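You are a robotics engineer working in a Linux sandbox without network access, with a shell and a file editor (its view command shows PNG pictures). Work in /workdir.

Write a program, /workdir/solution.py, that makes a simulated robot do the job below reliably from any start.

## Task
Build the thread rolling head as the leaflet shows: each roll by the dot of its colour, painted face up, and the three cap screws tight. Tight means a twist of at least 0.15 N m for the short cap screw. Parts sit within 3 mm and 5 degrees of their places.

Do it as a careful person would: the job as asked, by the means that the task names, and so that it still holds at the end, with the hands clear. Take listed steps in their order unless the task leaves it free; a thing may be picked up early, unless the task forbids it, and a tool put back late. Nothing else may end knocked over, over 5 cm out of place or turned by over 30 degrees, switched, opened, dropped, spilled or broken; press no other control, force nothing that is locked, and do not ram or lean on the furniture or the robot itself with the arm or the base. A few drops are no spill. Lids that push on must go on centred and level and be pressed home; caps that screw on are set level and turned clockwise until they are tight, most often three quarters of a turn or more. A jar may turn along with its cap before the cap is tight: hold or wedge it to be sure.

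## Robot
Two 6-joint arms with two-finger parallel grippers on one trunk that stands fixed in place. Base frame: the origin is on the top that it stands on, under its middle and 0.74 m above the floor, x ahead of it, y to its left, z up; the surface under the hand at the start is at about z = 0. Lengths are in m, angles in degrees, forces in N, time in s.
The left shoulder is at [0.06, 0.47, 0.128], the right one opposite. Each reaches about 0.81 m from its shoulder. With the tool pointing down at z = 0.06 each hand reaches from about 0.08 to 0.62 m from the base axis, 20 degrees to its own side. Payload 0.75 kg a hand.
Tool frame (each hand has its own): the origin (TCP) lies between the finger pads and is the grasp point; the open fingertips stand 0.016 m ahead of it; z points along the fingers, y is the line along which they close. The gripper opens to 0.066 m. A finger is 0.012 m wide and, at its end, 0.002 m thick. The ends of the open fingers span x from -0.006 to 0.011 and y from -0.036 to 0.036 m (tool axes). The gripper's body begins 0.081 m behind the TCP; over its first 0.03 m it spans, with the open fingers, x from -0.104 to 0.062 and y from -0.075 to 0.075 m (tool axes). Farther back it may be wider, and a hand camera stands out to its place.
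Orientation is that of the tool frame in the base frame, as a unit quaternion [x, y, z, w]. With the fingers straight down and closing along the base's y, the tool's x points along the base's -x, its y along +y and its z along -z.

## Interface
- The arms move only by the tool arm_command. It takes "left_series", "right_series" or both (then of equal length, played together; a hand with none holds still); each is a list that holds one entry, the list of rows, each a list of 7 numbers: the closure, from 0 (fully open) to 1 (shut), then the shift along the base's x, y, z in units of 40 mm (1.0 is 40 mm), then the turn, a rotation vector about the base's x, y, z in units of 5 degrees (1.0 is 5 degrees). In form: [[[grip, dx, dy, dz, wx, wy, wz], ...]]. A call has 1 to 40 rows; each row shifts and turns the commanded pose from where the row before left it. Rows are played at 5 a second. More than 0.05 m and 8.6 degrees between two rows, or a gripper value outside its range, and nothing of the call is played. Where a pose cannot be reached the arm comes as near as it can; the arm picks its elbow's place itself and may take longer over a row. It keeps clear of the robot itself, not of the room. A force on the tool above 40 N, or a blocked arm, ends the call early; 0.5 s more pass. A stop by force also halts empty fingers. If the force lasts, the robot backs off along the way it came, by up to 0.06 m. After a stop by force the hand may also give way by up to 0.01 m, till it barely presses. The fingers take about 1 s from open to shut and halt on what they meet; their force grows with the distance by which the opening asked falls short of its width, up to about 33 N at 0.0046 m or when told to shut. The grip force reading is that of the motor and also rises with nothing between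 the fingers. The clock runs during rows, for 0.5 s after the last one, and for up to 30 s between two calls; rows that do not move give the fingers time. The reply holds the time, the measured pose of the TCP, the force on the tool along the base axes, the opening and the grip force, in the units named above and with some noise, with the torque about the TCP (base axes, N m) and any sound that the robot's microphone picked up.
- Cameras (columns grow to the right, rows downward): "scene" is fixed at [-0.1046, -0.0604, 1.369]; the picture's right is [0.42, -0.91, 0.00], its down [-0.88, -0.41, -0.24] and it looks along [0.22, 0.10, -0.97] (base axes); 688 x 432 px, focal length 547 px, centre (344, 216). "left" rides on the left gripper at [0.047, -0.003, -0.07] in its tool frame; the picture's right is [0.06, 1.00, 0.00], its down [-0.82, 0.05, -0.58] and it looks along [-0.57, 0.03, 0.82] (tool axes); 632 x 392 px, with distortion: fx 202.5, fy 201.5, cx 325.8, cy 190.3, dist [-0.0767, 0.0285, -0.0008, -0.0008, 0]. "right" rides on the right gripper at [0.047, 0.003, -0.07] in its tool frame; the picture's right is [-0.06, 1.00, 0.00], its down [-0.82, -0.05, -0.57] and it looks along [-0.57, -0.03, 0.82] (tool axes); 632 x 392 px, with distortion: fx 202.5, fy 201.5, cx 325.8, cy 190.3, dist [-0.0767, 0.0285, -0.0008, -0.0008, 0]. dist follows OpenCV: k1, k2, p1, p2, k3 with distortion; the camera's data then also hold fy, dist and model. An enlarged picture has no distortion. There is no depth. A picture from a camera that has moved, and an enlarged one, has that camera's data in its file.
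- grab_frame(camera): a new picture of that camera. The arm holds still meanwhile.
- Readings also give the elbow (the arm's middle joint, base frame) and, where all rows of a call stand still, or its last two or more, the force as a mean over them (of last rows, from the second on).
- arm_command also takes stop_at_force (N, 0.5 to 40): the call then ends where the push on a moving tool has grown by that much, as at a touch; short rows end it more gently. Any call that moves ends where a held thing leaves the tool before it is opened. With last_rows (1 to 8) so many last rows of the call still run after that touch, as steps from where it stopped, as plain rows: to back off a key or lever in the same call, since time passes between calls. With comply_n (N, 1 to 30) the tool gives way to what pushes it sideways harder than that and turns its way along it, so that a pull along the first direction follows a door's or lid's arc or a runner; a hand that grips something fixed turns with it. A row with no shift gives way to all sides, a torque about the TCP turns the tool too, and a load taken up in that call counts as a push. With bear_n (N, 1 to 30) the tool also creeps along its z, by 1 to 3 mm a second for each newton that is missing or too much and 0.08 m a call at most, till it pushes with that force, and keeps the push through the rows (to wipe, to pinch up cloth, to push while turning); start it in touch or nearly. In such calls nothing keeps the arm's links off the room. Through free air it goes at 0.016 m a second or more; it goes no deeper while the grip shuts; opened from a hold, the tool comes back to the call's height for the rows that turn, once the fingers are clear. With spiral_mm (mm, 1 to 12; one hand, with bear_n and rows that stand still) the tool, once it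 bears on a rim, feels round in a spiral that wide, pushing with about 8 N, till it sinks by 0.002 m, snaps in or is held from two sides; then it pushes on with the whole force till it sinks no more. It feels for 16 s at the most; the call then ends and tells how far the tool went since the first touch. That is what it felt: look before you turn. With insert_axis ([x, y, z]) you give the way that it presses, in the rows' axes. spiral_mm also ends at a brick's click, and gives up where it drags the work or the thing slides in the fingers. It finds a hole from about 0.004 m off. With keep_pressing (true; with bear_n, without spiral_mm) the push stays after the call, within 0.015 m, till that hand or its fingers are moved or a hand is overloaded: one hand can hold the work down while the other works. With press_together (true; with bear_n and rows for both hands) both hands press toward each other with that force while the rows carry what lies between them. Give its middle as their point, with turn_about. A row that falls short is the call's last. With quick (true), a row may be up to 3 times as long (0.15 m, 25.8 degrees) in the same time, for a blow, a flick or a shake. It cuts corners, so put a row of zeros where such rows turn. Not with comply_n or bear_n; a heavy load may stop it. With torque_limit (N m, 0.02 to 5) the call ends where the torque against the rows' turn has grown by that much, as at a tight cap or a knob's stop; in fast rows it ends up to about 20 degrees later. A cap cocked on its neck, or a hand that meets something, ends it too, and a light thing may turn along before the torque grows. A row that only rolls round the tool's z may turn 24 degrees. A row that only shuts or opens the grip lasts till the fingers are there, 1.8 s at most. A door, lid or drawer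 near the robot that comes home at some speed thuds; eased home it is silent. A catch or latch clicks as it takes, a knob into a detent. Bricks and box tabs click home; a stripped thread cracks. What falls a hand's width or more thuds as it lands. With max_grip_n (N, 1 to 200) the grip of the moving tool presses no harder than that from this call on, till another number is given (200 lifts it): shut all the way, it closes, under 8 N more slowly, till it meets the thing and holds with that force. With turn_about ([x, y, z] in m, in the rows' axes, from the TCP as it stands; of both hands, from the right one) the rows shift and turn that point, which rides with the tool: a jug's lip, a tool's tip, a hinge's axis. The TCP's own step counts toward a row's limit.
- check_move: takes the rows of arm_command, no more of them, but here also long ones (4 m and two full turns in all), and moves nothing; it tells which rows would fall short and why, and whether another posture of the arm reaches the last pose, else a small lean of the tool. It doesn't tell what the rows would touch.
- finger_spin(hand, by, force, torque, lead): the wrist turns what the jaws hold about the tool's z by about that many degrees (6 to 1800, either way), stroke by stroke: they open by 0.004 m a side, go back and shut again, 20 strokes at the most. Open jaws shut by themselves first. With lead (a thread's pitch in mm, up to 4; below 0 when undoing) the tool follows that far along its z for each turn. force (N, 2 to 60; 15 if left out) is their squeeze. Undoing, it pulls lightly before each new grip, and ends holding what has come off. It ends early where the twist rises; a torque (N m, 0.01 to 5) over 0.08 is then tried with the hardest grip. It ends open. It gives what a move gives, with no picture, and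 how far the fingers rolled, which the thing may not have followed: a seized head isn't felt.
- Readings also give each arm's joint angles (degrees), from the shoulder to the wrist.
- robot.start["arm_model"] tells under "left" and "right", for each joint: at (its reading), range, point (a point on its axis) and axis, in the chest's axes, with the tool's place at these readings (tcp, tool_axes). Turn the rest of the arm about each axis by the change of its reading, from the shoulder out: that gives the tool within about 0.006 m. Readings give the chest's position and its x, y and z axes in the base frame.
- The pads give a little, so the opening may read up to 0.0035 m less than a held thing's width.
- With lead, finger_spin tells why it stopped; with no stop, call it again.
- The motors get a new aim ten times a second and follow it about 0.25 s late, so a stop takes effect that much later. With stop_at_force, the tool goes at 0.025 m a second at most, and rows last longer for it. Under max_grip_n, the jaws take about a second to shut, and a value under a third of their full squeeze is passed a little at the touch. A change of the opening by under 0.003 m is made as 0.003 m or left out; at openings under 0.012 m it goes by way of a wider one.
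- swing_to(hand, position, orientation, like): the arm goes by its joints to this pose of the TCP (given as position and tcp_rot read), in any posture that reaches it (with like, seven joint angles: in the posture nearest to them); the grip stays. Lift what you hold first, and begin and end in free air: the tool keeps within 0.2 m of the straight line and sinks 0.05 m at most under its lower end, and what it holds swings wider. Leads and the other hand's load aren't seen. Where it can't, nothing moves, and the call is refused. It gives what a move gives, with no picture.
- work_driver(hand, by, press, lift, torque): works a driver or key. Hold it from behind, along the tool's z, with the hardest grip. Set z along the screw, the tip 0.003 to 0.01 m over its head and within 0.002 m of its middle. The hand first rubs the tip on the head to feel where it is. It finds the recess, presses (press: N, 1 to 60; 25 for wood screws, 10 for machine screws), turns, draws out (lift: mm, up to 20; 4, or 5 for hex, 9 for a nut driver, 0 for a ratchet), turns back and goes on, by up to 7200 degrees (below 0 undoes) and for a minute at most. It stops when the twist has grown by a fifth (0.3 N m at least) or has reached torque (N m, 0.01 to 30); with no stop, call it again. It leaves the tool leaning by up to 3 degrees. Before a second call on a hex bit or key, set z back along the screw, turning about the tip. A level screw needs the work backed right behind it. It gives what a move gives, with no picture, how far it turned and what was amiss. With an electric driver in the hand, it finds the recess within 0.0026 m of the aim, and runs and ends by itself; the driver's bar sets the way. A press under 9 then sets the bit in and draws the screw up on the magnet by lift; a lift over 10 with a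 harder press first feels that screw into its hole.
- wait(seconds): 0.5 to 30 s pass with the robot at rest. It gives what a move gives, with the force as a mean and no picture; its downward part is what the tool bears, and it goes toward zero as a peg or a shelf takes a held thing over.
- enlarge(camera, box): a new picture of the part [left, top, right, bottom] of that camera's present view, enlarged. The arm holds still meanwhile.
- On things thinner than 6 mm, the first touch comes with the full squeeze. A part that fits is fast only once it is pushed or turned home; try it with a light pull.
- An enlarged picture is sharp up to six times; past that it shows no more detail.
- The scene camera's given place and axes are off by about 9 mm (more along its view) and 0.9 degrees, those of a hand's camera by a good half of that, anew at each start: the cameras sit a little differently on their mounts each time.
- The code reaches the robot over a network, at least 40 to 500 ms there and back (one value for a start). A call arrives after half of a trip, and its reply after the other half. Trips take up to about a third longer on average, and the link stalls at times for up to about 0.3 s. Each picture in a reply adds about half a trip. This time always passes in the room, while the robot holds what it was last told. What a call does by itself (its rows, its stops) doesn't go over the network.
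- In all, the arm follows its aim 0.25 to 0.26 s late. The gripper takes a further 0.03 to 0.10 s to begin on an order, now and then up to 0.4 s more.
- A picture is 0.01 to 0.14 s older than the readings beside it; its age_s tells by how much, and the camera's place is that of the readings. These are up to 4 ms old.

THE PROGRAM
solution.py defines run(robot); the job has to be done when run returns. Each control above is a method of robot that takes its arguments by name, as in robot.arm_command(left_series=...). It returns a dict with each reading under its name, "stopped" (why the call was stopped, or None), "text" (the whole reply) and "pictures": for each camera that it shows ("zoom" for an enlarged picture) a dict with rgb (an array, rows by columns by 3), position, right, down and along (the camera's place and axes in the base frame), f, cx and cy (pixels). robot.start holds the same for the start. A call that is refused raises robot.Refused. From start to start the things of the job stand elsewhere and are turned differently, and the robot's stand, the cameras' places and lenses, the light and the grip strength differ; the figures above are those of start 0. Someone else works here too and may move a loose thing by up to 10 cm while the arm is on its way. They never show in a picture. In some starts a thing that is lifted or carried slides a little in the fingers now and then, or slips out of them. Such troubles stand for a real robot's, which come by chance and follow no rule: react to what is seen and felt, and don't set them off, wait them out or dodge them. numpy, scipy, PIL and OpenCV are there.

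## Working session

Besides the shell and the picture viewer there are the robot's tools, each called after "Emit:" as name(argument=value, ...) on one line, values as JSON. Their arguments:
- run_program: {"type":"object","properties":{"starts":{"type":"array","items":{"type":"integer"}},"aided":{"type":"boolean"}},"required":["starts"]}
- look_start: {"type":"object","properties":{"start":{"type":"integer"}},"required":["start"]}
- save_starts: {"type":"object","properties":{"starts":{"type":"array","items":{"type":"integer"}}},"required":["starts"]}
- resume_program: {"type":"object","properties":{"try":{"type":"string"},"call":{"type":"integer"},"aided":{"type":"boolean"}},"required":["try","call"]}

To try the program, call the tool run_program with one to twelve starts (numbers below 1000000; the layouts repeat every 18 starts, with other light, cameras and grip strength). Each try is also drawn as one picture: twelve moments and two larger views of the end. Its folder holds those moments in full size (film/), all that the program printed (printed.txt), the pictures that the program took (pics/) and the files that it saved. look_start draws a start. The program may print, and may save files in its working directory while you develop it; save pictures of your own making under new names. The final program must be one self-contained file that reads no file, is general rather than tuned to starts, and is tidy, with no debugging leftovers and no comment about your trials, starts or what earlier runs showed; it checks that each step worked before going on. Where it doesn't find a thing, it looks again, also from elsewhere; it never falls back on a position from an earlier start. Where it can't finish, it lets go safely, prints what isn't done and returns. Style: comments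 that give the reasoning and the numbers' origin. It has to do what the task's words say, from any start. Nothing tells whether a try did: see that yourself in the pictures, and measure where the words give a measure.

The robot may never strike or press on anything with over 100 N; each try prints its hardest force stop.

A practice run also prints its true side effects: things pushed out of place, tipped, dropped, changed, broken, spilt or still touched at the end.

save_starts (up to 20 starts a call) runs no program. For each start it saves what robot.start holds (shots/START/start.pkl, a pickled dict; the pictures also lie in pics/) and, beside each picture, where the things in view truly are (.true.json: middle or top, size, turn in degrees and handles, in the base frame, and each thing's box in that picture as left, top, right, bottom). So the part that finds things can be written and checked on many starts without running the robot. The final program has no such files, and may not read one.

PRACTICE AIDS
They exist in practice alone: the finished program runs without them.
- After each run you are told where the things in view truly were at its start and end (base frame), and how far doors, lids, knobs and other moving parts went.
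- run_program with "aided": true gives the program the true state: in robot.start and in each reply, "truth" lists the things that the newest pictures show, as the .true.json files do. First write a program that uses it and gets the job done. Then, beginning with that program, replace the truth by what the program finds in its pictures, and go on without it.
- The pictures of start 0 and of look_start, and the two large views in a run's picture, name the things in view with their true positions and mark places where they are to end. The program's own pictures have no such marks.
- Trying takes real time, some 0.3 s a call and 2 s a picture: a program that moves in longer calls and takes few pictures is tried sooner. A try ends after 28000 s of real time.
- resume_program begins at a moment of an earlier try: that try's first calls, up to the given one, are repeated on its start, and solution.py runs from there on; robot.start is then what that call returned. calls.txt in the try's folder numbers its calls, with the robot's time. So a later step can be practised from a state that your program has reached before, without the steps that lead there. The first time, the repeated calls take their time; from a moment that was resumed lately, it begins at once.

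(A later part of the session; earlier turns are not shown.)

```bash
cd /workdir; cat doc.txt src/p0*.py src/p1*.py
```

```text
"""Builds the thread rolling head as its leaflet shows: the three spindles, a ring on each, each roll
by the dot of its colour with its paint up, the plate, and three cap screws turned tight.

The arms lie millimetres and degrees off their readings, so each is first calibrated on pictures of
the head's body. Everything is then located by fitting its outline to the hand cameras' pictures,
again right before it is touched. A small planner picks the arm, the grip and the way for each part,
with a stop on the bench where one grip will not do. Every step is checked by the fingers' opening
and by a picture; after any trouble the hands get clear, the bench is surveyed anew, and the work goes
on from what is seen. The leaflet names no tool for the screws, and the fingers turn them.
"""
import itertools
from contextlib import suppress
from functools import cached_property

import cv2
import numpy as np
from scipy.optimize import least_squares
from scipy.spatial import ConvexHull
from scipy.spatial.transform import Rotation

# Lengths are in m and angles in rad throughout; MM and DEG only make numbers readable.
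MM = 0.001
DEG = np.pi / 180
EX, EY, EZ = np.eye(3)
SPINS = np.arange(24) * 15 * DEG


class Trouble(Exception):
    """A step did not work; the caller may look again and repeat it."""


# ---------------------------------------------------------------- small geometry

def unit(v):
    v = np.asarray(v, float)
    return v / np.maximum(np.linalg.norm(v, axis=-1, keepdims=True), 1e-12)


def length(v):
    return np.linalg.norm(v, axis=-1)


def wrap(a):
    return (a + np.pi) % (2 * np.pi) - np.pi


def turn(v):
    """Rotation matrix of a rotation vector."""
    return Rotation.from_rotvec(v).as_matrix()


def rotvec(R):
    return Rotation.from_matrix(R).as_rotvec()


def about(axis, angle):
    """Rotation matrices about one axis, for an angle or an array of angles."""
    return turn(np.multiply.outer(np.ravel(angle), axis)).reshape(np.shape(angle) + (3, 3))


def heading(a):
    """Level unit vectors at the given angles from the base's x."""
    return np.stack([np.cos(a), np.sin(a), np.zeros_like(a)], -1)


def angle_between(a, b):
    return np.arccos(np.clip(np.sum(unit(a) * unit(b), -1), -1, 1))


class Pose:
    """A rigid placement: position p and rotation matrix R."""

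    def __init__(self, p=(0, 0, 0), R=None):
        self.p = np.array(p, float)
        self.R = np.eye(3) if R is None else np.array(R, float)

    def __mul__(self, other):
        return Pose(self(other.p), self.R @ other.R)

    def __call__(self, points):
        return np.asarray(points) @ self.R.T + self.p

    def inverse(self):
        return Pose(-self.p @ self.R, self.R.T)

    def shifted(self, d):
        return Pose(self.p + d, self.R)

    def nudged(self, x):
        """Shifted by x[:3] and turned in place by x[3:], both along its own axes."""
        return self * Pose(x[:3], turn(x[3:]))

    def toward(self, other, t):
        return Pose(self.p + t * (other.p - self.p), turn(t * rotvec(other.R @ self.R.T)) @ self.R)

    @property
    def axis(self):
        return self.R[:, 2]

    @property
    def yaw(self):
        return np.arctan2(self.R[1, 0], self.R[0, 0])


def flat(x, y, z=0.0, yaw=0.0):
    """A level pose."""
    return Pose((x, y, z), about(EZ, yaw))


def levelled(pose, height):
    """A thing that stands level, with the place that the pose gives it at that height."""
    top = pose(height * EZ)
    return flat(*top[:2], top[2] - height, pose.yaw)


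def pointing(yaw, lean=0.0):
    """Tool rotation that points down with its -x side toward yaw, then leans its fingers toward
    that side by lean."""
    return about(EZ, yaw) @ about(EY, np.pi - np.asarray(lean))


class Solid:
    """A convex body, given by its corners; used for what hides what and what would touch what."""

    def __init__(self, corners, planes=None):
        self.corners = np.asarray(corners, float)
        if planes is None:
            planes = np.unique(ConvexHull(self.corners).equations.round(7), axis=0)
        self.planes = planes

    def at(self, pose):
        normals = self.planes[:, :3] @ pose.R.T
        return Solid(pose(self.corners), np.c_[normals, self.planes[:, 3] - normals @ pose.p])

    def gap(self, points):
        """A lower bound of the points' distances from the solid, negative inside."""
        return (points @ self.planes[:, :3].T + self.planes[:, 3]).max(-1)

    def hides(self, eye, points, grow=0.0):
        """Which of the lines of sight from eye to the points pass through the solid."""
        outside = self.planes[:, :3] @ eye + self.planes[:, 3] - grow
        rate = (points - eye) @ self.planes[:, :3].T
        t = -outside / np.where(np.abs(rate) < 1e-12, 1e-12, rate)
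        enter = np.where(rate < 0, t, 0).max(-1)
        leave = np.where(rate >= 0, t, 1).min(-1)
        return enter < np.minimum(leave, 1 - (1.5 * MM + 3 * grow) / length(points - eye))

    def with_shadow(self):
        """The solid with all that lies under it."""
        return Solid(np.vstack([self.corners, self.corners * (1, 1, 0) - 0.05 * EZ]))

    def skin(self, spacing=6 * MM):
        """Points all over the surface, about that far apart."""
        points = []
        for a, b, c in self.corners[ConvexHull(self.corners).simplices]:
            n = int(max(length(a - b), length(b - c), length(c - a)) / spacing * 1.5) + 1
            u, v = np.mgrid[:n + 1, :n + 1].reshape(2, -1) / n
            points.append((a + np.outer(u, b - a) + np.outer(v, c - a))[u + v <= 1 + 1e-9])
        points = np.vstack(points)
        return points[np.unique(np.round(points / spacing), axis=0, return_index=True)[1]]


def rim(radius, z, centre=(0, 0), count=12):
    a = np.arange(count) * 2 * np.pi / count
    return radius * heading(a) + (centre[0], centre[1], z)


def drum(radius, z0, z1, centre=(0, 0), count=16):
    """An upright cylinder, in mm."""
    return Solid(np.vstack([rim(radius, z, centre, count) for z in (z0, z1)]) * MM)


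def brick(xs, ys, zs):
    """A box between pairs of coordinates, in mm."""
    return Solid(np.array([(x, y, z) for x in xs for y in ys for z in zs]) * MM)


# ---------------------------------------------------------------- the arms

# The upper arm is cranked, 0.06 m aside on 0.30 m, so it leads the shoulder's reading by this.
CRANK = np.arctan2(0.06, 0.30)
# Joint ranges of robot.start["arm_model"] less a reserve. The elbow also stays off the stretched
# arm (11 degrees) and the wrist off its singular straight position.
JOINT_LOW = np.array([-172, -101, 28, -172, 8, -172]) * DEG
JOINT_HIGH = np.array([172, 68, 175, 172, 124, 172]) * DEG
# The robot keeps an arm from turning more than 77 degrees toward its trunk (check_move tells).
WAIST_INWARD = 76.7 * DEG
# A planned pose keeps this far from all these limits, to leave room for corrections.
SPARE = np.array([1.2, 3, 7, 20, 4, 10]) * DEG
FULL_OPENING = 66 * MM
VIEW = (632, 392)                   # a hand camera's picture, in pixels
SQUEEZE = 4.5 * MM                  # the pads give by 3.5 mm at most
TIP = 16 * MM                       # the fingertips stand this far ahead of the TCP


class Arm:
    """One arm: its kinematics, their calibration, and moves that allow for joint friction.

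    Poses that go in and out are true poses. The readings are motor angles; `offset` turns them
    into true joint angles, `base` is how the arm truly stands, and `mount` is the camera's true
    pose on the tool.
    """

    def __init__(self, robot, name):
        self.robot, self.name = robot, name
        start = robot.start
        model = start["arm_model"][name]
        points = np.array(model["point"])
        self.shoulder = points[1] + start["chest position"]
        self.links = length(np.diff([points[1], points[3], points[5], model["tcp"]], axis=0))
        # The left arm is the right one mirrored: waist and both rolls count the other way.
        way = np.sign(model["axis"][0][2])
        self.signs = np.array([way, 1, 1, way, 1, way])
        self.low, self.high = JOINT_LOW.copy(), JOINT_HIGH.copy()
        (self.high if way > 0 else self.low)[0] = way * WAIST_INWARD
        self.offset, self.base = np.zeros(6), Pose()
        self.read(start)
        self.lens = start["pictures"][name]
        self.read_mount = self.nominal(self.q).inverse() * camera_pose(self.lens)
        self.mount = self.read_mount
        self.lose_aim()
        self.closure = 0.0
        self.held = None
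        self.cast = None                # its camera's colour shift
        self.calibrated = False
        self.shunned = []               # readings at which something went wrong

    # ---- kinematics

    def chain(self, q):
        """Elbow, wrist, TCP, tool rotation and joint axes for joint angles q (..., 6)."""
        q = np.asarray(q)
        waist = about(EZ, q[..., 0])
        fore = waist @ about(EY, q[..., 1] + q[..., 2])
        rolled = fore @ about(EZ, q[..., 3])
        R = rolled @ about(EY, q[..., 4]) @ about(EZ, q[..., 5])
        elbow = self.shoulder + self.links[0] * (waist @ about(EY, q[..., 1] + CRANK))[..., 2]
        wrist = elbow + self.links[1] * fore[..., 2]
        axes = np.stack([waist[..., 2], waist[..., 1], waist[..., 1], fore[..., 2],
                         rolled[..., 1], R[..., 2]], -2)
        return elbow, wrist, wrist + self.links[2] * R[..., 2], R, axes

    def nominal(self, q):
        return Pose(*self.chain(q)[2:4])

    def inverse(self, p, R):
        """Joint angles for TCP poses (..., 3) and (..., 3, 3), elbow up; NaN beyond the reach."""
        upper, fore, tool = self.links
        w = p - tool * R[..., 2] - self.shoulder
        span = length(w)
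        waist = np.arctan2(w[..., 1], w[..., 0])
        slope = np.arctan2(length(w[..., :2]), w[..., 2])
        far = span >= upper + fore
        span = np.clip(span, 0.02, upper + fore - 1e-9)
        shoulder = slope - np.arccos((upper**2 + span**2 - fore**2) / (2 * upper * span)) - CRANK
        forearm = slope + np.arccos((fore**2 + span**2 - upper**2) / (2 * fore * span))
        M = np.swapaxes(about(EZ, waist) @ about(EY, forearm), -1, -2) @ R
        q = np.stack([waist, shoulder, forearm - shoulder, np.arctan2(M[..., 1, 2], M[..., 0, 2]),
                      np.arccos(np.clip(M[..., 2, 2], -1, 1)),
                      np.arctan2(M[..., 2, 1], -M[..., 2, 0])], -1)
        return np.where(far[..., None], np.nan, q)

    def true(self, q):
        return self.base * self.nominal(q + self.offset)

    def solve(self, p, R, spare=0.0):
        """The readings at which the tool truly has these poses; NaN where it cannot."""
        q = self.inverse(self.base.inverse()(p), self.base.R.T @ R) - self.offset
        # A joint that has been pushed past a limit may stay there, or the arm could not get away.
        low, high = np.minimum(self.low, self.q - 0.2 * DEG), np.maximum(self.high, self.q + 0.2 * DEG)
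        fine = np.all((q > low + spare) & (q < high - spare), -1)
        return np.where(fine[..., None], q, np.nan)

    def tools(self, q):
        """Positions and rotations of the tool for an array of readings."""
        _, _, p, R, _ = self.chain(q + self.offset)
        return self.base(p), self.base.R @ R

    def reaches(self, pose):
        return not np.isnan(self.solve(pose.p, pose.R)[0])

    @property
    def pose(self):
        return self.true(self.q)

    def calibrate(self, views):
        """Find the joints' offsets and the camera's mount from views of one resting thing, each
        the readings and the thing's pose as the camera saw it. Returns the thing's pose in the
        arm's own frame, and the misfit in units of a view's usual error (0.25 mm, 0.12 degrees)."""
        first = self.nominal(views[0][0]) * self.read_mount * views[0][1]
        level, middle = flat(*first.p[:2], 0, first.yaw), 0.04 * EZ
        # How far each unknown may stray. The waist's offset cannot be told from a turned base.
        spread = np.r_[np.array([0.01, 0.6, 0.6, 2.5, 2, 2.5]) * DEG, 0.003, 0.003, 0.007, [0.5 * DEG] * 3,
                       0.1, 0.1, 0.003, 0.5 * DEG, 0.5 * DEG, 0.5]

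        def misses(x):
            x = x * spread
            mount, thing = self.read_mount.nudged(x[6:12]), level.nudged(x[12:])
            seen = [self.nominal(q + x[:6]) * mount * pose for q, pose in views]
            return np.r_[np.ravel([[(s(middle) - thing(middle)) / (0.25 * MM),
                                    rotvec(s.R @ thing.R.T) / (0.12 * DEG)] for s in seen]), x / spread]

        best = least_squares(misses, least_squares(misses, np.zeros(18)).x, loss="soft_l1", f_scale=2)
        x = best.x * spread
        self.offset, self.mount = x[:6], self.read_mount.nudged(x[6:12])
        return level.nudged(x[12:]), np.sqrt(np.mean(best.fun[:-18]**2))

    # ---- readings

    def read(self, reply):
        """Take joint angles from a reply. Their own reading is rounded to 0.1 degree (0.9 mm at
        the tool), so they are refined with the TCP and the elbow, which read to 0.1 mm."""
        get = lambda key: np.array(reply[f"{self.name}_{key}"], float)
        q = get("joint angles")[[0, 1, 3, 4, 5, 6]] * DEG * self.signs
        elbow, wrist, tcp, R, axes = self.chain(q)
        pivots = np.array([self.shoulder, self.shoulder, elbow, wrist, wrist, wrist])
        at_elbow = np.cross(axes, elbow - pivots) * (np.arange(6) < 2)[:, None]
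        A = np.vstack([np.cross(axes, tcp - pivots).T / (0.08 * MM), at_elbow.T / (0.15 * MM),
                       axes.T / (0.06 * DEG), np.eye(6) / (0.04 * DEG)])
        b = np.r_[(get("position") - tcp) / (0.08 * MM), (get("elbow") - elbow) / (0.15 * MM),
                  rotvec(Rotation.from_quat(get("tcp_rot")).as_matrix() @ R.T) / (0.06 * DEG),
                  np.zeros(6)]
        self.q = q + np.linalg.lstsq(A, b, rcond=None)[0]
        self.opening = float(get("gripper_width"))
        self.torque = get("torque")
        self.force = get("ft_force")  #DBG
        self.reply = reply

    def angles_of(self, picture):
        """The readings at the moment of a picture; the arm creeps a little after a move."""
        tool = camera_pose(picture) * self.read_mount.inverse()
        q = self.inverse(tool.p, tool.R)
        q = self.q + wrap(q - self.q)
        return q if np.all(np.abs(q - self.q) < 3 * DEG) else self.q

    # ---- moves

    def give(self, q):
        """How far each joint sags under the arm's weight, and its slack: how far its aim must lead
        it before friction lets it slide. Both grow with the levers of the links beyond the joint
        (in m); the factors are fitted to commanded and read angles of slow moves."""
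        elbow, wrist, tcp, _, axes = self.chain(q)
        upper, fore, hand = (axes @ np.cross(EZ, link) for link in np.diff([self.shoulder, elbow, wrist, tcp], axis=0))
        on_elbow = 0.75 * fore[2] + 0.3 * hand[2]
        on_shoulder = upper[1] + on_elbow
        sag = np.array([0, 2.6 * on_shoulder, 3 * on_elbow, 3 * hand[3], 3 * hand[4], 0])
        slack = np.array([0.15, 0.1 + 1.7 * abs(on_shoulder), 0.36, 0.15, 0.17, 0.09])
        return sag * DEG, slack * DEG

    def lose_aim(self):
        """Where the robot's aim is not known, it is the one at which the arm would rest so."""
        self.aim = self.q - self.give(self.q)[0]

    def play(self, path, touching=False, pause=0):
        """Lead the joints through the readings in path, one row each. Each joint is aimed against
        its sag, and ahead by its slack in its direction of travel."""
        rows, at, aim, way = [], self.q.copy(), self.aim, np.zeros(6)
        for q in list(path) + [None] * pause:
            new = aim
            if q is not None:
                moving = np.abs(q - at) > 0.01 * DEG
                way, at = np.where(moving, np.sign(q - at), way), np.where(moving, q, at)
                sag, slack = self.give(at)
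                new = at - sag + way * slack
            a, b = self.nominal(aim), self.nominal(new)
            shift, spin = (b.p - a.p) / 0.04, rotvec(b.R @ a.R.T) / (5 * DEG)
            # A row may shift by 1.25 units and turn by 1.72, or by 4.8 if it only rolls.
            rolls = np.allclose(new[:5], aim[:5], atol=1e-7)
            parts = int(max(length(shift) / 1.24, length(spin) / (4.7 if rolls else 1.7))) + 1
            rows += [[float(self.closure), *(shift / parts).tolist(), *(spin / parts).tolist()]] * parts
            aim = new
        before = self.q  #DBG
        for i in range(0, len(rows), 40):
            self.read(self.robot.arm_command(**{self.name + "_series": [rows[i:i + 40]]}))
            stop, short = self.reply["stopped"], "out of reach" in self.reply["text"]
            if stop or short:
                self.robot.say('STOP', stop, [l for l in self.reply['text'].split('\n') if 'reach' in l], self.q / DEG, at / DEG)  #DBG
                self.lose_aim()
                if short:
                    self.shunned.append(at)
                self.feel_load()
                raise Trouble(f"the {self.name} arm was stopped: {stop or 'out of reach'}")
        self.robot.note('play', self.name, at=at, aim=aim, q=self.q, before=before, way=way, touching=touching)  #DBG
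        self.aim = aim
        # Half of what the joints ended up off is put down to their aims: a move's own scatter is as
        # large as the lasting error. In touch it is the work that holds a joint back.
        if not touching:
            self.aim = aim + 0.5 * np.abs(way) * (self.q - at)

    def between(self, a, b, step=35 * MM):
        """Rows from readings a to b along a straight line in joint space, easing in and out."""
        ts = np.linspace(0, 1, 9)[:, None]
        _, _, p, R, _ = self.chain(a + ts * (b - a))
        far = length(np.diff(p, axis=0)).max() * 8
        spin = length(rotvec(R[1:] @ np.swapaxes(R[:-1], 1, 2))).max() * 8
        count = int(max(far / step, spin / (7.6 * DEG))) + 1
        pace = np.ones(count) if count < 3 else np.r_[0.5, np.ones(count - 1), 0.5]
        return list(a + (np.cumsum(pace) / pace.sum())[:, None] * (b - a))

    def line(self, goal, step=25 * MM, start=None):
        """Rows along a straight line of the tool to the pose goal."""
        start = start or self.pose
        count = int(max(length(goal.p - start.p) / step, length(rotvec(goal.R @ start.R.T)) / (7 * DEG))) + 1
        return self.through([start.toward(goal, (k + 1) / count) for k in range(count)])

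    def through(self, poses):
        """Rows through these poses of the tool."""
        path = self.solve(np.array([x.p for x in poses]), np.array([x.R for x in poses]))
        if np.isnan(path).any():
            raise Trouble("a pose is out of reach")
        return list(path)

    def ease_to(self, goal, point=np.zeros(3), step=10 * MM, touching=False):
        """A slow straight move that is exact for a point of the tool frame.

        Every joint that moves stops about 0.1 degree off, so the waist and the wrist's joints stay
        as they are if they are nearly right; shoulder and elbow make up for the wrist.
        """
        path = np.array(self.line(goal, step))
        idle = (np.abs(path - self.q).max(0) < 0.5 * DEG) & (np.arange(6) > 2)
        for q in path:
            place = self.true(q)(point)
            q[idle] = self.q[idle]
            now = self.true(q)(point)
            rates = np.array([self.true(q + 1e-5 * e)(point) - now for e in np.eye(6)[:3]]) / 1e-5
            q[:3] += np.linalg.solve(rates.T, place - now)
        if np.abs(path[:, 0] - self.q[0]).max() * length((goal(point) - self.shoulder)[:2]) < 0.9 * MM:
            path[:, 0] = self.q[0]
        path = [self.q, *path]
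        # The first row only takes up the slack, the last is short, and the pause lets it settle.
        path.insert(-1, 0.25 * path[-2] + 0.75 * path[-1])
        path[0] = self.q + np.clip(path[1] - self.q, -0.011 * DEG, 0.011 * DEG)
        self.play(path, touching, pause=3)

    def off_by(self, goal, point=np.zeros(3)):
        return self.pose(point) - goal(point)

    def trim(self, goal, point, across):
        """Turn the waist till a point of the tool is that near to its goal's bearing. The waist
        rests while the tool moves up or down, so this lasts."""
        for _ in range(7):
            now, there = ((pose(point) - self.shoulder)[:2] for pose in (self.pose, goal))
            angle = wrap(np.arctan2(*there[::-1]) - np.arctan2(*now[::-1]))
            self.robot.say('    trim', angle * length(now) / MM, self.off_by(goal, point) / MM)  #DBG
            if abs(angle) * length(now) < across:
                break
            self.play([self.q + angle * np.eye(6)[0]], pause=2)
            across *= 1.1

    def settle(self, goal, point, low, across):
        """Bring a point of the tool the last few mm to its goal: at most 1.3 mm higher, that much
        lower and that far aside. Each move scatters by about as much, so it may take several. The
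        last is always downward, which is the most exact."""
        for leniency in np.linspace(1, 1.5, 6):
            off = self.off_by(goal, point) / leniency
            if -low < off[2] < 1.3 * MM and length(off[:2]) < across:
                break
            if off[2] < 0:
                self.ease_to(goal.shifted(4 * MM * EZ), point, 4 * MM)
            self.ease_to(goal, point, 4 * MM)
            self.robot.say('    settle', self.off_by(goal, point) / MM)  #DBG
            if length(self.off_by(goal, point)) > 9 * MM:
                raise Trouble(f"something is in the way of the {self.name} hand")

    def roll_to(self, reading):
        """Roll the tool about its z alone, which goes three times as fast as other turns."""
        angle = reading - self.q[5]
        angles = np.linspace(0, angle, int(abs(angle) / (23 * DEG)) + 2)
        angles[0] = 0.02 * DEG * np.sign(angle)
        self.play(self.q + np.outer(angles, np.eye(6)[5]), touching=True)

    def roll_room(self):
        """The readings of the last joint between which the tool may roll where it is."""
        ends = self.q[5] + np.sort(self.reply[f"{self.name} joints allow a turn about the tool's z of"]) * DEG
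        return np.clip(ends + (10 * DEG, -10 * DEG), -160 * DEG, 160 * DEG)

    def set_opening(self, opening):
        """Open or shut the fingers; they halt on what they meet."""
        self.closure = np.clip(1 - opening / FULL_OPENING, 0, 1)
        self.play([], pause=3)

    def feel_load(self):
        """Give the load up as lost if the fingers have shut farther than its width allows."""
        if self.held and self.opening < self.held.shape.width - SQUEEZE:
            self.held = None

    # ---- its camera

    def shoot(self, box):
        """An enlarged picture of the box (left, top, right, bottom), moved to fit the view."""
        box, size = np.reshape(box, (2, 2)), np.array(VIEW)
        box = box - np.minimum(box[0], 0) - np.maximum(box[1] - size, 0)
        reply = self.robot.enlarge(camera=self.name, box=np.clip(box, 0, size).astype(int).ravel().tolist())
        return Shot(reply["pictures"]["zoom"], self)

    def shoot_at(self, points, margin):
        """An enlarged picture that holds the points with a margin around them."""
        v = (self.pose * self.mount).inverse()(np.atleast_2d(points))
        depth = np.maximum(v[:, 2:], 0.03)
        xy = np.clip(v[:, :2] / depth, -1.8, 1.8)
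        r2 = np.sum(xy**2, 1, keepdims=True)
        k1, k2 = self.lens["dist"][:2]
        pixels = xy * (1 + k1 * r2 + k2 * r2**2) * self.lens["f"] + (self.lens["cx"], self.lens["cy"])
        pad = self.lens["f"] * margin / depth
        low, high = (pixels - pad).min(0), (pixels + pad).max(0)
        half = np.array(VIEW) / 2 * np.clip(((high - low) / VIEW).max(), 1 / 6, 1)  # sharp up to six times
        return self.shoot([(low + high) / 2 - half, (low + high) / 2 + half])


def camera_pose(picture):
    """A picture's given camera pose, with x right, y down and z along the view."""
    U, _, V = np.linalg.svd(np.array([picture["right"], picture["down"], picture["along"]]).T)
    return Pose(picture["position"], U @ V)
```

```bash
cd /workdir; cat src/p5*.py src/p6*.py
```

```text
# ---------------------------------------------------------------- what is where

FINGER_SKIN = FINGER.skin(5 * MM)
HAND_SKIN = np.vstack([solid.skin(16 * MM) for solid in HAND])
FAR = 30 * MM           # gaps wider than this are all the same
# The leaflet's steps. A seat is known by its key: the part's shape and the spindle's or post's number.
STEPS = [[(shape, i) for i, shape in enumerate(shapes)] for shapes in ([SPINDLE] * 3, [RING] * 3, ROLLS, [PLATE], [SCREW] * 3)]
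PARTS = [shape for keys in STEPS for shape, _ in keys]
THE_PLATE = (PLATE, 0)
MIDDLE = (0.30, 0.04)   # of the bench, where both arms reach well
THREAD = 8 * MM         # how far a screw that rests on its thread is above its seat


def hand_points(opening, load=None):
    """Points on the hand and its load in the tool frame, and the gap that each must keep: little
    at the fingertips, which are placed exactly, more where the hand's shape is only roughly known."""
    finger = FINGER_SKIN + opening / 2 * EY
    points = np.vstack([finger, finger * (1, -1, 1), HAND_SKIN] + ([load.pose(load.shape.skin)] if load else []))
    return points, np.interp(points[:, 2], (-0.08, -0.03, TIP), (8 * MM, 1.5 * MM, 1 * MM))


def seat(shape, i):
    """The pose of a part in the finished head, at the i-th spindle or post, in the body's frame."""
    place, z = {SPINDLE: (SEATS[i], BODY_TOP - JOURNAL), RING: (SEATS[i], BODY_TOP), PLATE: ((0, 0), POST_TOP),
                SCREW: (POSTS[i], POST_TOP + PLATE_TOP - SHANK)}.get(shape, (SEATS[i], BODY_TOP + RING_HEIGHT))
    return Pose(np.r_[place, z] * MM)


def unscrewed(key):
    """The pose of a part that has just been put on: a screw still stands above its seat."""
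    return seat(*key).shifted(THREAD * EZ * (key[0] is SCREW))


class Bench:
    """The things on the bench as they were last seen, and the head as far as it is built."""

    def __init__(self, arms):
        self.fixed = [Thing(TRUNK, Pose())] + [Thing(STAND, flat(*arm.shoulder[:2])) for arm in arms]
        self.arms, self.things = arms, [Thing(UNSEEN, Pose())]
        self.head = None
        self.mounted = {}       # (shape, i): the part, in the body's frame

    def all_of(self, shape):
        return [thing for thing in self.things if thing.shape is shape]

    def choices(self, shape):
        """The loose parts of a kind; a lying spindle twice, as either end may be its top. One that
        has dropped onto the head is in the way of the others, and so the only choice."""
        things = self.all_of(shape)
        things = [t for t in things if length((t.centre - self.head.centre)[:2]) < 57 * MM] or things
        return things + [t.flipped() for t in things if shape is SPINDLE and lying(t.pose)]

    def blocks(self):
        return self.all_of(SPINDLE_BLOCK) + self.all_of(SCREW_BLOCK)

    def solids(self, but=None):
        return [solid for thing in self.fixed + self.things + [self.head] if thing is not but for solid in thing.solids]

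    def ledges(self):
        """Grids of points on the raised faces on which a dropped part may come to rest."""
        x, y = np.mgrid[-87:88:3, -57:58:3].reshape(2, -1) * MM
        top = POST_TOP + PLATE_TOP if THE_PLATE in self.mounted else BODY_TOP
        for thing, z in [(self.head, top)] + [(block, BLOCK_TOP) for block in self.blocks()]:
            points = thing.pose(np.c_[x, y, np.full(len(x), z * MM)])
            under, over = (np.min([solid.gap(points + up * EZ) for solid in thing.solids], 0) for up in (-MM, 4 * MM))
            yield points[(under < 0) & (over > 3 * MM)]

    def count(self, shape):
        """How many things of a kind are known: on the bench, on the head or in a hand."""
        known = self.things + list(self.mounted.values()) + [arm.held for arm in self.arms if arm.held]
        return sum(thing.shape is shape for thing in known)

    def missing(self):
        """The kinds of things that must be somewhere but have not all been seen."""
        wanted = PARTS + [SPINDLE_BLOCK, SCREW_BLOCK, LEAFLET]
        return [shape for shape in dict.fromkeys(wanted) if self.count(shape) < wanted.count(shape)]

    def forget(self):
        """Drop the loose parts, which are to be found anew. The blocks and the leaflet stay in the
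        way where they were, until they are seen again."""
        self.things = [Thing(t.shape, t.pose) for t in self.things if t.shape in (SPINDLE_BLOCK, SCREW_BLOCK, LEAFLET)]

    def note(self, thing):
        """Take in a sighting. Of two sightings of one thing the better stays, and of one more than
        there are things of the kind the worst goes."""
        kind = self.all_of(thing.shape)
        same = [t for t in kind if length(t.centre - thing.centre) < 12 * MM]
        if not same and len(kind) >= max(PARTS.count(thing.shape), 1):
            same = [min(kind, key=lambda t: t.quality)]
        if all(t.quality < thing.quality for t in same):
            self.things = [t for t in self.things if t not in same] + [thing]

    def swap(self, old, new=None):
        self.things = [t for t in self.things if length(t.centre - old.centre) > 1 * MM] + ([new] if new else [])

    def step(self):
        """The seats of the leaflet's first step that is not finished, or else of its last."""
        return next((keys for keys in STEPS if any(key not in self.mounted for key in keys)), STEPS[-1])

    def open_seats(self):
        """The seats at which the next part may go on."""
        keys = [key for key in self.step() if key not in self.mounted]
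        return [key for key in keys if key[0] is keys[0][0]]

    def height(self, key):
        """How far a part on the head is above its seat."""
        return self.mounted[key].pose.p[2] - seat(*key).p[2]

    def head_shape(self):
        """The body with what it carries. These parts have play, so only its own edges are used."""
        solids = [solid for part in self.mounted.values() for solid in part.solids]
        edges = BODY.top
        for solid in solids:
            edges = edges[solid.gap(edges[:, 0] + 0.5 * MM * EZ) > 0]
        return Shape("head", BODY.solids + solids, [edges], hiding=BODY.hiding + solids)

    def mount(self, key, pose=None):
        """Count a part as on the head, at a pose in the body's frame; with none, as not on it."""
        self.mounted.pop(key, None)
        if pose:
            self.mounted[key] = Thing(key[0], pose)
        self.head = Thing(self.head_shape(), self.head.pose)

    def solids_near(self, thing):
        """What might hide pieces of a thing."""
        others = [t for t in self.things + [self.head] if t and t is not thing and t.shape.name != "unseen"]
        return [solid for t in others if 2 * MM < length(t.centre - thing.centre) < 0.16 for solid in t.solids]

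    def free_places(self, shape, but=None):
        """Places on the bench with room for a part and the fingers, the most central first."""
        spots = np.array([(x, y, 5 * MM) for x in np.arange(0.18, 0.45, 0.02) for y in np.arange(-0.2, 0.42, 0.02)])
        others = [t for t in self.fixed + self.things + [self.head] if t is not but]
        room = np.min([solid.gap(spots) for t in others for solid in t.obstacles], 0)
        spots = spots[room > length((shape.corners - shape.middle)).max() + 25 * MM]
        return sorted(spots, key=lambda spot: length(spot[:2] - MIDDLE))

    def room(self, p, R, hand, but=None):
        """For tool poses (n, 3) and (n, 3, 3): how much farther than it must the hand stays from
        the bench and from all the things but one."""
        points, reserve = hand
        at = (points @ np.swapaxes(R, 1, 2) + p[:, None]).reshape(-1, 3)
        gaps = np.minimum(at[:, 2], FAR)
        for thing in self.fixed + self.things + [self.head]:
            if thing is None or thing is but:
                continue
            low, high = thing.corners.min(0) - FAR, thing.corners.max(0) + FAR
            near = np.flatnonzero((at[:, 2] < high[2]) & (at[:, 0] > low[0]) & (at[:, 0] < high[0])
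                                  & (at[:, 1] > low[1]) & (at[:, 1] < high[1]))
            for solid in thing.obstacles if len(near) else ():
                gaps[near] = np.minimum(gaps[near], solid.gap(at[near]))
        return (gaps.reshape(len(p), len(points)) - reserve).min(1, initial=FAR)


# ---------------------------------------------------------------- choosing poses and ways

RISE = 65 * MM                  # the hand comes and goes straight up and down by at least this
TO_TAKE, TO_LET_GO = 10 * MM, 6 * MM        # how much wider than a part the fingers open
CLEAR = 12 * MM                 # kept from everything in fast moves, which cut corners
LOOK = unit([-0.15, 0, 1])      # the middle of what the camera sees past the fingers, in the tool frame
FORK = 5 * MM                   # fingers this far apart push a round part without its slipping aside
PUSH = 45 * MM


def costs(bench, arm, p, R, hand, but=None):
    """What speaks against each of the tool poses for taking or leaving a part; inf: impossible."""
    q = arm.solve(p, R, SPARE)
    lean = angle_between(R[:, :, 2], -EZ)
    fine = ~np.isnan(q[:, 0] + arm.solve(p + RISE * EZ, R, SPARE / 2)[:, 0]) & (lean < 62 * DEG)
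    cost = np.full(len(p), np.inf)
    q, room = q[fine], bench.room(p[fine], R[fine], hand, but)
    cost[fine] = ((lean[fine] / (25 * DEG))**2 + 4 * np.maximum(1 - room / (3.5 * MM), 0) + np.where(room < 0, np.inf, 0)
                  + np.maximum(1 - room / (15 * MM), 0) + (q[:, 3] / (70 * DEG))**2 + (q[:, 5] / (140 * DEG))**4
                  + np.maximum(1 - q[:, 4] / (35 * DEG), 0) * 8 + (np.maximum(70 * DEG - q[:, 2], 0) / (12 * DEG))**2
                  + (np.maximum(q[:, 2] - 140 * DEG, 0) / (6 * DEG))**2
                  + sum(12 * np.exp(-(length(q - bad) / (15 * DEG))**2) for bad in arm.shunned))
    return cost


def lowest(p, R, opening):
    """The height of the fingers' lowest corner, for tool poses (n, 3) and (n, 3, 3)."""
    return p[:, 2] + (np.vstack([finger.corners for finger in fingers(opening)]) @ R[:, 2].T).min(0)


def grasps(bench, arm, thing):
    """The ways to take a part, the best first: each its cost, its kind and the tool's pose in the
    part's frame. Ways of one kind differ only by a turn under which the part looks the same."""
    shape, pose = thing.shape, thing.pose
    spin, lean = (x.ravel() for x in np.meshgrid(SPINS, np.arange(-24, 24) * 7.5 * DEG))
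    kinds = np.arange(len(spin)) // 24 * 24 + (np.arange(len(spin)) % 8 if shape is PLATE else 0)
    if lying(pose):
        spin = spin + np.arctan2(pose.R[2, 1], pose.R[2, 0])
    R = pose.R @ pointing(spin, lean)
    # The fingers close level, or at a pinch one step of 15 degrees off that.
    fine = (np.abs(R[:, 2, 1]) < 0.27) & (R[:, 2, 2] < -0.45)
    R, kinds = R[fine], kinds[fine]
    p = pose(shape.grip) - R @ PINCH
    # A low part is taken a little higher if a corner of the fingertips would touch its ground.
    p[:, 2] += np.clip(thing.corners[:, 2].min() + 2 * MM - lowest(p, R, shape.width + TO_TAKE), 0, 2.5 * MM)
    cost = costs(bench, arm, p, R, hand_points(shape.width + TO_TAKE)) + 8 * (np.abs(R[:, 2, 1]) > 0.13)
    return [(cost[k], kinds[k], pose.inverse() * Pose(p[k], R[k])) for k in np.argsort(cost) if cost[k] < np.inf]


def placing(bench, arm, shape, hold, target, but=None, graze=0.0):
    """The best way to leave a part, held so, at a target: its cost and the part's pose there.
    graze is how much nearer to things the hand may come than is planned for otherwise."""
    poses = [target * flat(0, 0, 0, spin) for spin in (THIRDS if shape is PLATE else SPINS)]
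    if lying(target):
        drop = [abs((pose * hold).R[2, 1]) for pose in poses]
        poses = [pose for pose, d in zip(poses, drop) if d < min(drop) + 0.05]
    tools = [pose * hold for pose in poses]
    points, reserve = hand_points(shape.width + TO_LET_GO)
    cost = costs(bench, arm, np.array([t.p for t in tools]), np.array([t.R for t in tools]),
                 (points, reserve - graze), but)
    return cost.min(), poses[np.argmin(cost)]


def transfer(bench, arm, thing, target, ways=None):
    """The best hold with which an arm can both take a part and leave it at a target: its cost and
    the tool's pose in the part's frame."""
    best, tried = (np.inf, None), set()
    for cost, kind, hold in grasps(bench, arm, thing) if ways is None else ways:
        if cost >= best[0]:
            break
        if kind not in tried:
            tried.add(kind)
            best = min(best, (cost + placing(bench, arm, thing.shape, hold, target, thing)[0], hold), key=lambda b: b[0])
    return best


def pushes(bench, arm, thing):
    """Ways to push a loose part toward more room and the middle of the bench: each its cost, the
    tool's pose just behind the part, and the shift."""
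    others, floor = bench.solids(thing), thing.corners[:, 2].min()
    others = [solid for solid in others if solid.corners[:, 2].max() > floor + 5 * MM]
    skin, hand = thing.pose(thing.shape.skin), [x[::2] for x in hand_points(FORK)]
    yaw, way, tilt = (x.ravel() for x in np.meshgrid(SPINS[::2], SPINS[::3], np.array([0, 15, 30]) * DEG))
    R = (turn(heading(way) * tilt[:, None]) @ pointing(yaw))[(tilt > 0) | (way == 0)]

    def room(shift):
        return min(solid.gap(skin + shift).min() for solid in others)

    for ahead in heading(SPINS):
        if min(room(share * PUSH * ahead) for share in (0.25, 0.5, 1)) < np.clip(room(0) - MM, -2 * MM, 3 * MM):
            continue
        along, aside = ((skin - thing.centre) @ v for v in (ahead, np.cross(EZ, ahead)))
        p = thing.centre + (along[np.abs(aside) < 10 * MM].min() - 9 * MM) * ahead - R @ (PINCH[0], 0, TIP)
        p[:, 2] += floor + 2.5 * MM - lowest(p, R, FORK)
        cost = costs(bench, arm, p, R, hand)
        for share in (0.5, 1):
            fine = cost < np.inf
            cost[fine] += costs(bench, arm, p[fine] + share * PUSH * ahead, R[fine], hand, thing)
        end = (thing.centre + PUSH * ahead)[:2]
        # Beside the robot or the head, which are tall, the hand has little room.
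        cramped = max([0, 0.12 - length(end - bench.head.centre[:2])] + [0.2 - length(end - t.centre[:2]) for t in bench.fixed])
        cost = (cost / 10 + np.abs(R[:, :, 1] @ ahead) + (cramped - min(room(PUSH * ahead), 40 * MM)) / (10 * MM)
                + length(end - MIDDLE) / (40 * MM))
        yield cost.min(), Pose(p[np.argmin(cost)], R[np.argmin(cost)]), PUSH * ahead


def route(bench, arm, goal):
    """Rows to the pose goal: straight up as far as needed, across, and straight down. Beside
    something tall no way may be fully clear; then the roomiest is taken slowly."""
    hand, here = hand_points(arm.opening, arm.held), arm.pose

    def raised(pose, level):
        higher = [pose.shifted(up * EZ) for up in np.arange(max(level - pose.p[2], 0), 0, -0.01)]
        return next((x for x in higher if arm.reaches(x)), pose)

    def rows(start, stops, end, step):
        return ((arm.line(start, step) if start is not here else [])
                + [q for a, b in zip(stops, stops[1:]) for q in arm.between(a, b, step)]
                + (arm.line(goal, min(step, 20 * MM), end) if end is not goal else []))

    if not arm.reaches(goal):
        raise Trouble("a pose is out of reach")
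    most, way = min(bench.room(here.p[None], here.R[None], hand)[0] - 2 * MM, 3 * MM), None
    for detour, level in itertools.product((False, True), (0, 0.06, 0.09, 0.12, 0.15, 0.18, 0.22, 0.26, 0.32)):
        start, end = raised(here, level), raised(goal, level)
        stops = [arm.q if start is here else arm.solve(start.p, start.R), arm.solve(end.p, end.R)]
        if detour:                  # by way of a pose over the middle of the bench
            stops.insert(1, arm.solve(np.array([0.28, arm.shoulder[1] / 2, 0.28]), pointing(0)))
        checked = np.array([stops[0]] + [q for a, b in zip(stops, stops[1:]) for q in arm.between(a, b, 15 * MM)])
        room = bench.room(*arm.tools(checked), hand).min()
        with suppress(Trouble):
            if room >= CLEAR:
                return rows(start, stops, end, (25 if arm.held else 35) * MM)
            if room > most:
                way, most = rows(start, stops, end, 12 * MM), room
    if way is None:
        raise Trouble("there is no free way")
    arm.robot.say('  cramped way', most / MM)  #DBG
    return way


def views(bench, arm, point, distances, tilts, asides=(0,)):
    """Readings at which the camera sees a point from these distances and tilts (degrees), that far
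    aside in its picture, with the hand well clear; and each one's distance and tilt."""
    yaw, way, tilt, aside, far = (x.ravel() for x in np.meshgrid(
        np.arange(12) * 30 * DEG, np.arange(8) * 45 * DEG, np.multiply(tilts, DEG), np.multiply(asides, DEG), distances))
    R = turn(heading(way) * tilt[:, None]) @ pointing(yaw, np.arcsin(LOOK[0]))
    p = point - far[:, None] * (R @ about(EX, aside) @ LOOK) - R @ arm.mount.p
    q = arm.solve(p, R, SPARE)
    fine = (np.abs(q[:, 3]) < 75 * DEG) & (q[:, 4] > 25 * DEG) & (np.abs(q[:, 5]) < 140 * DEG) & ((tilt > 0) | (way == 0))
    fine &= (q[:, 1] > -35 * DEG) & (length((p - arm.shoulder)[:, :2]) > 0.16)      # else it folds onto itself
    for bad in arm.shunned:
        fine &= length(q - bad) > 15 * DEG
    fine[fine] = bench.room(p[fine], R[fine], [x[::4] for x in hand_points(FULL_OPENING, arm.held)]) > 1.7 * CLEAR
    return q[fine], far[fine], tilt[fine]


def varied_views(bench, arm, point, count=8):
    """Views for the calibration: each as unlike the others as can be in its joint angles, and near."""
    q, far, _ = views(bench, arm, point, (0.17, 0.24, 0.32, 0.42), (12, 27, 42))
    if len(q) < 10 * count:         # the point is far from this arm
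        q, far, _ = views(bench, arm, point, (0.24, 0.32, 0.42, 0.52), (0, 14, 28, 42), (-30, -15, 0, 15, 30))
    if len(q) < count:
        raise Trouble(f"the {arm.name} camera cannot look at the body")
    scaled, chosen = q * (1, 1, 1, 1, 1, 0.5), [np.argmin(far)]
    while len(chosen) < count:
        chosen.append(np.argmax(length(scaled[:, None] - scaled[chosen]).min(1) / far**0.7))
    return [arm.true(x) for x in sorted(q[chosen], key=lambda x: x[5])]


def vantage(bench, arm, near):
    """A pose like near, but shifted so that the camera sees enough of the head past the load, and
    the load against the mat rather than against the head."""
    ahead = unit(near.R[:, 0] * (1, 1, 0))
    shifts = [x * ahead + y * np.cross(EZ, ahead) + z * EZ for x, y, z in
              itertools.product((0, -0.03, -0.06, 0.04), (0, -0.05, 0.05, -0.08, 0.08, -0.12, 0.12), (0, 0.04, 0.09))]
    poses = [near.shifted(d) for d in shifts if arm.reaches(near.shifted(d))] or [near]
    room = bench.room(np.array([x.p for x in poses]), np.array([x.R for x in poses]), hand_points(arm.opening, arm.held))
    backdrop = drum(57, 0, 80).at(bench.head.pose)

    def merit(pose):
        view = View(arm, pose)
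        beyond = view.on_level(view.project(pose(arm.held.pose(arm.held.shape.corners))), 0)
        return (min(view.visible(bench.head.shape, bench.head.pose)[1], 0.3) - length(pose.p - near.p)
                - 0.3 * backdrop.hides(view.camera.p, beyond).mean())

    return max([near] + [pose for pose, free in zip(poses, room) if free > CLEAR], key=merit)
```

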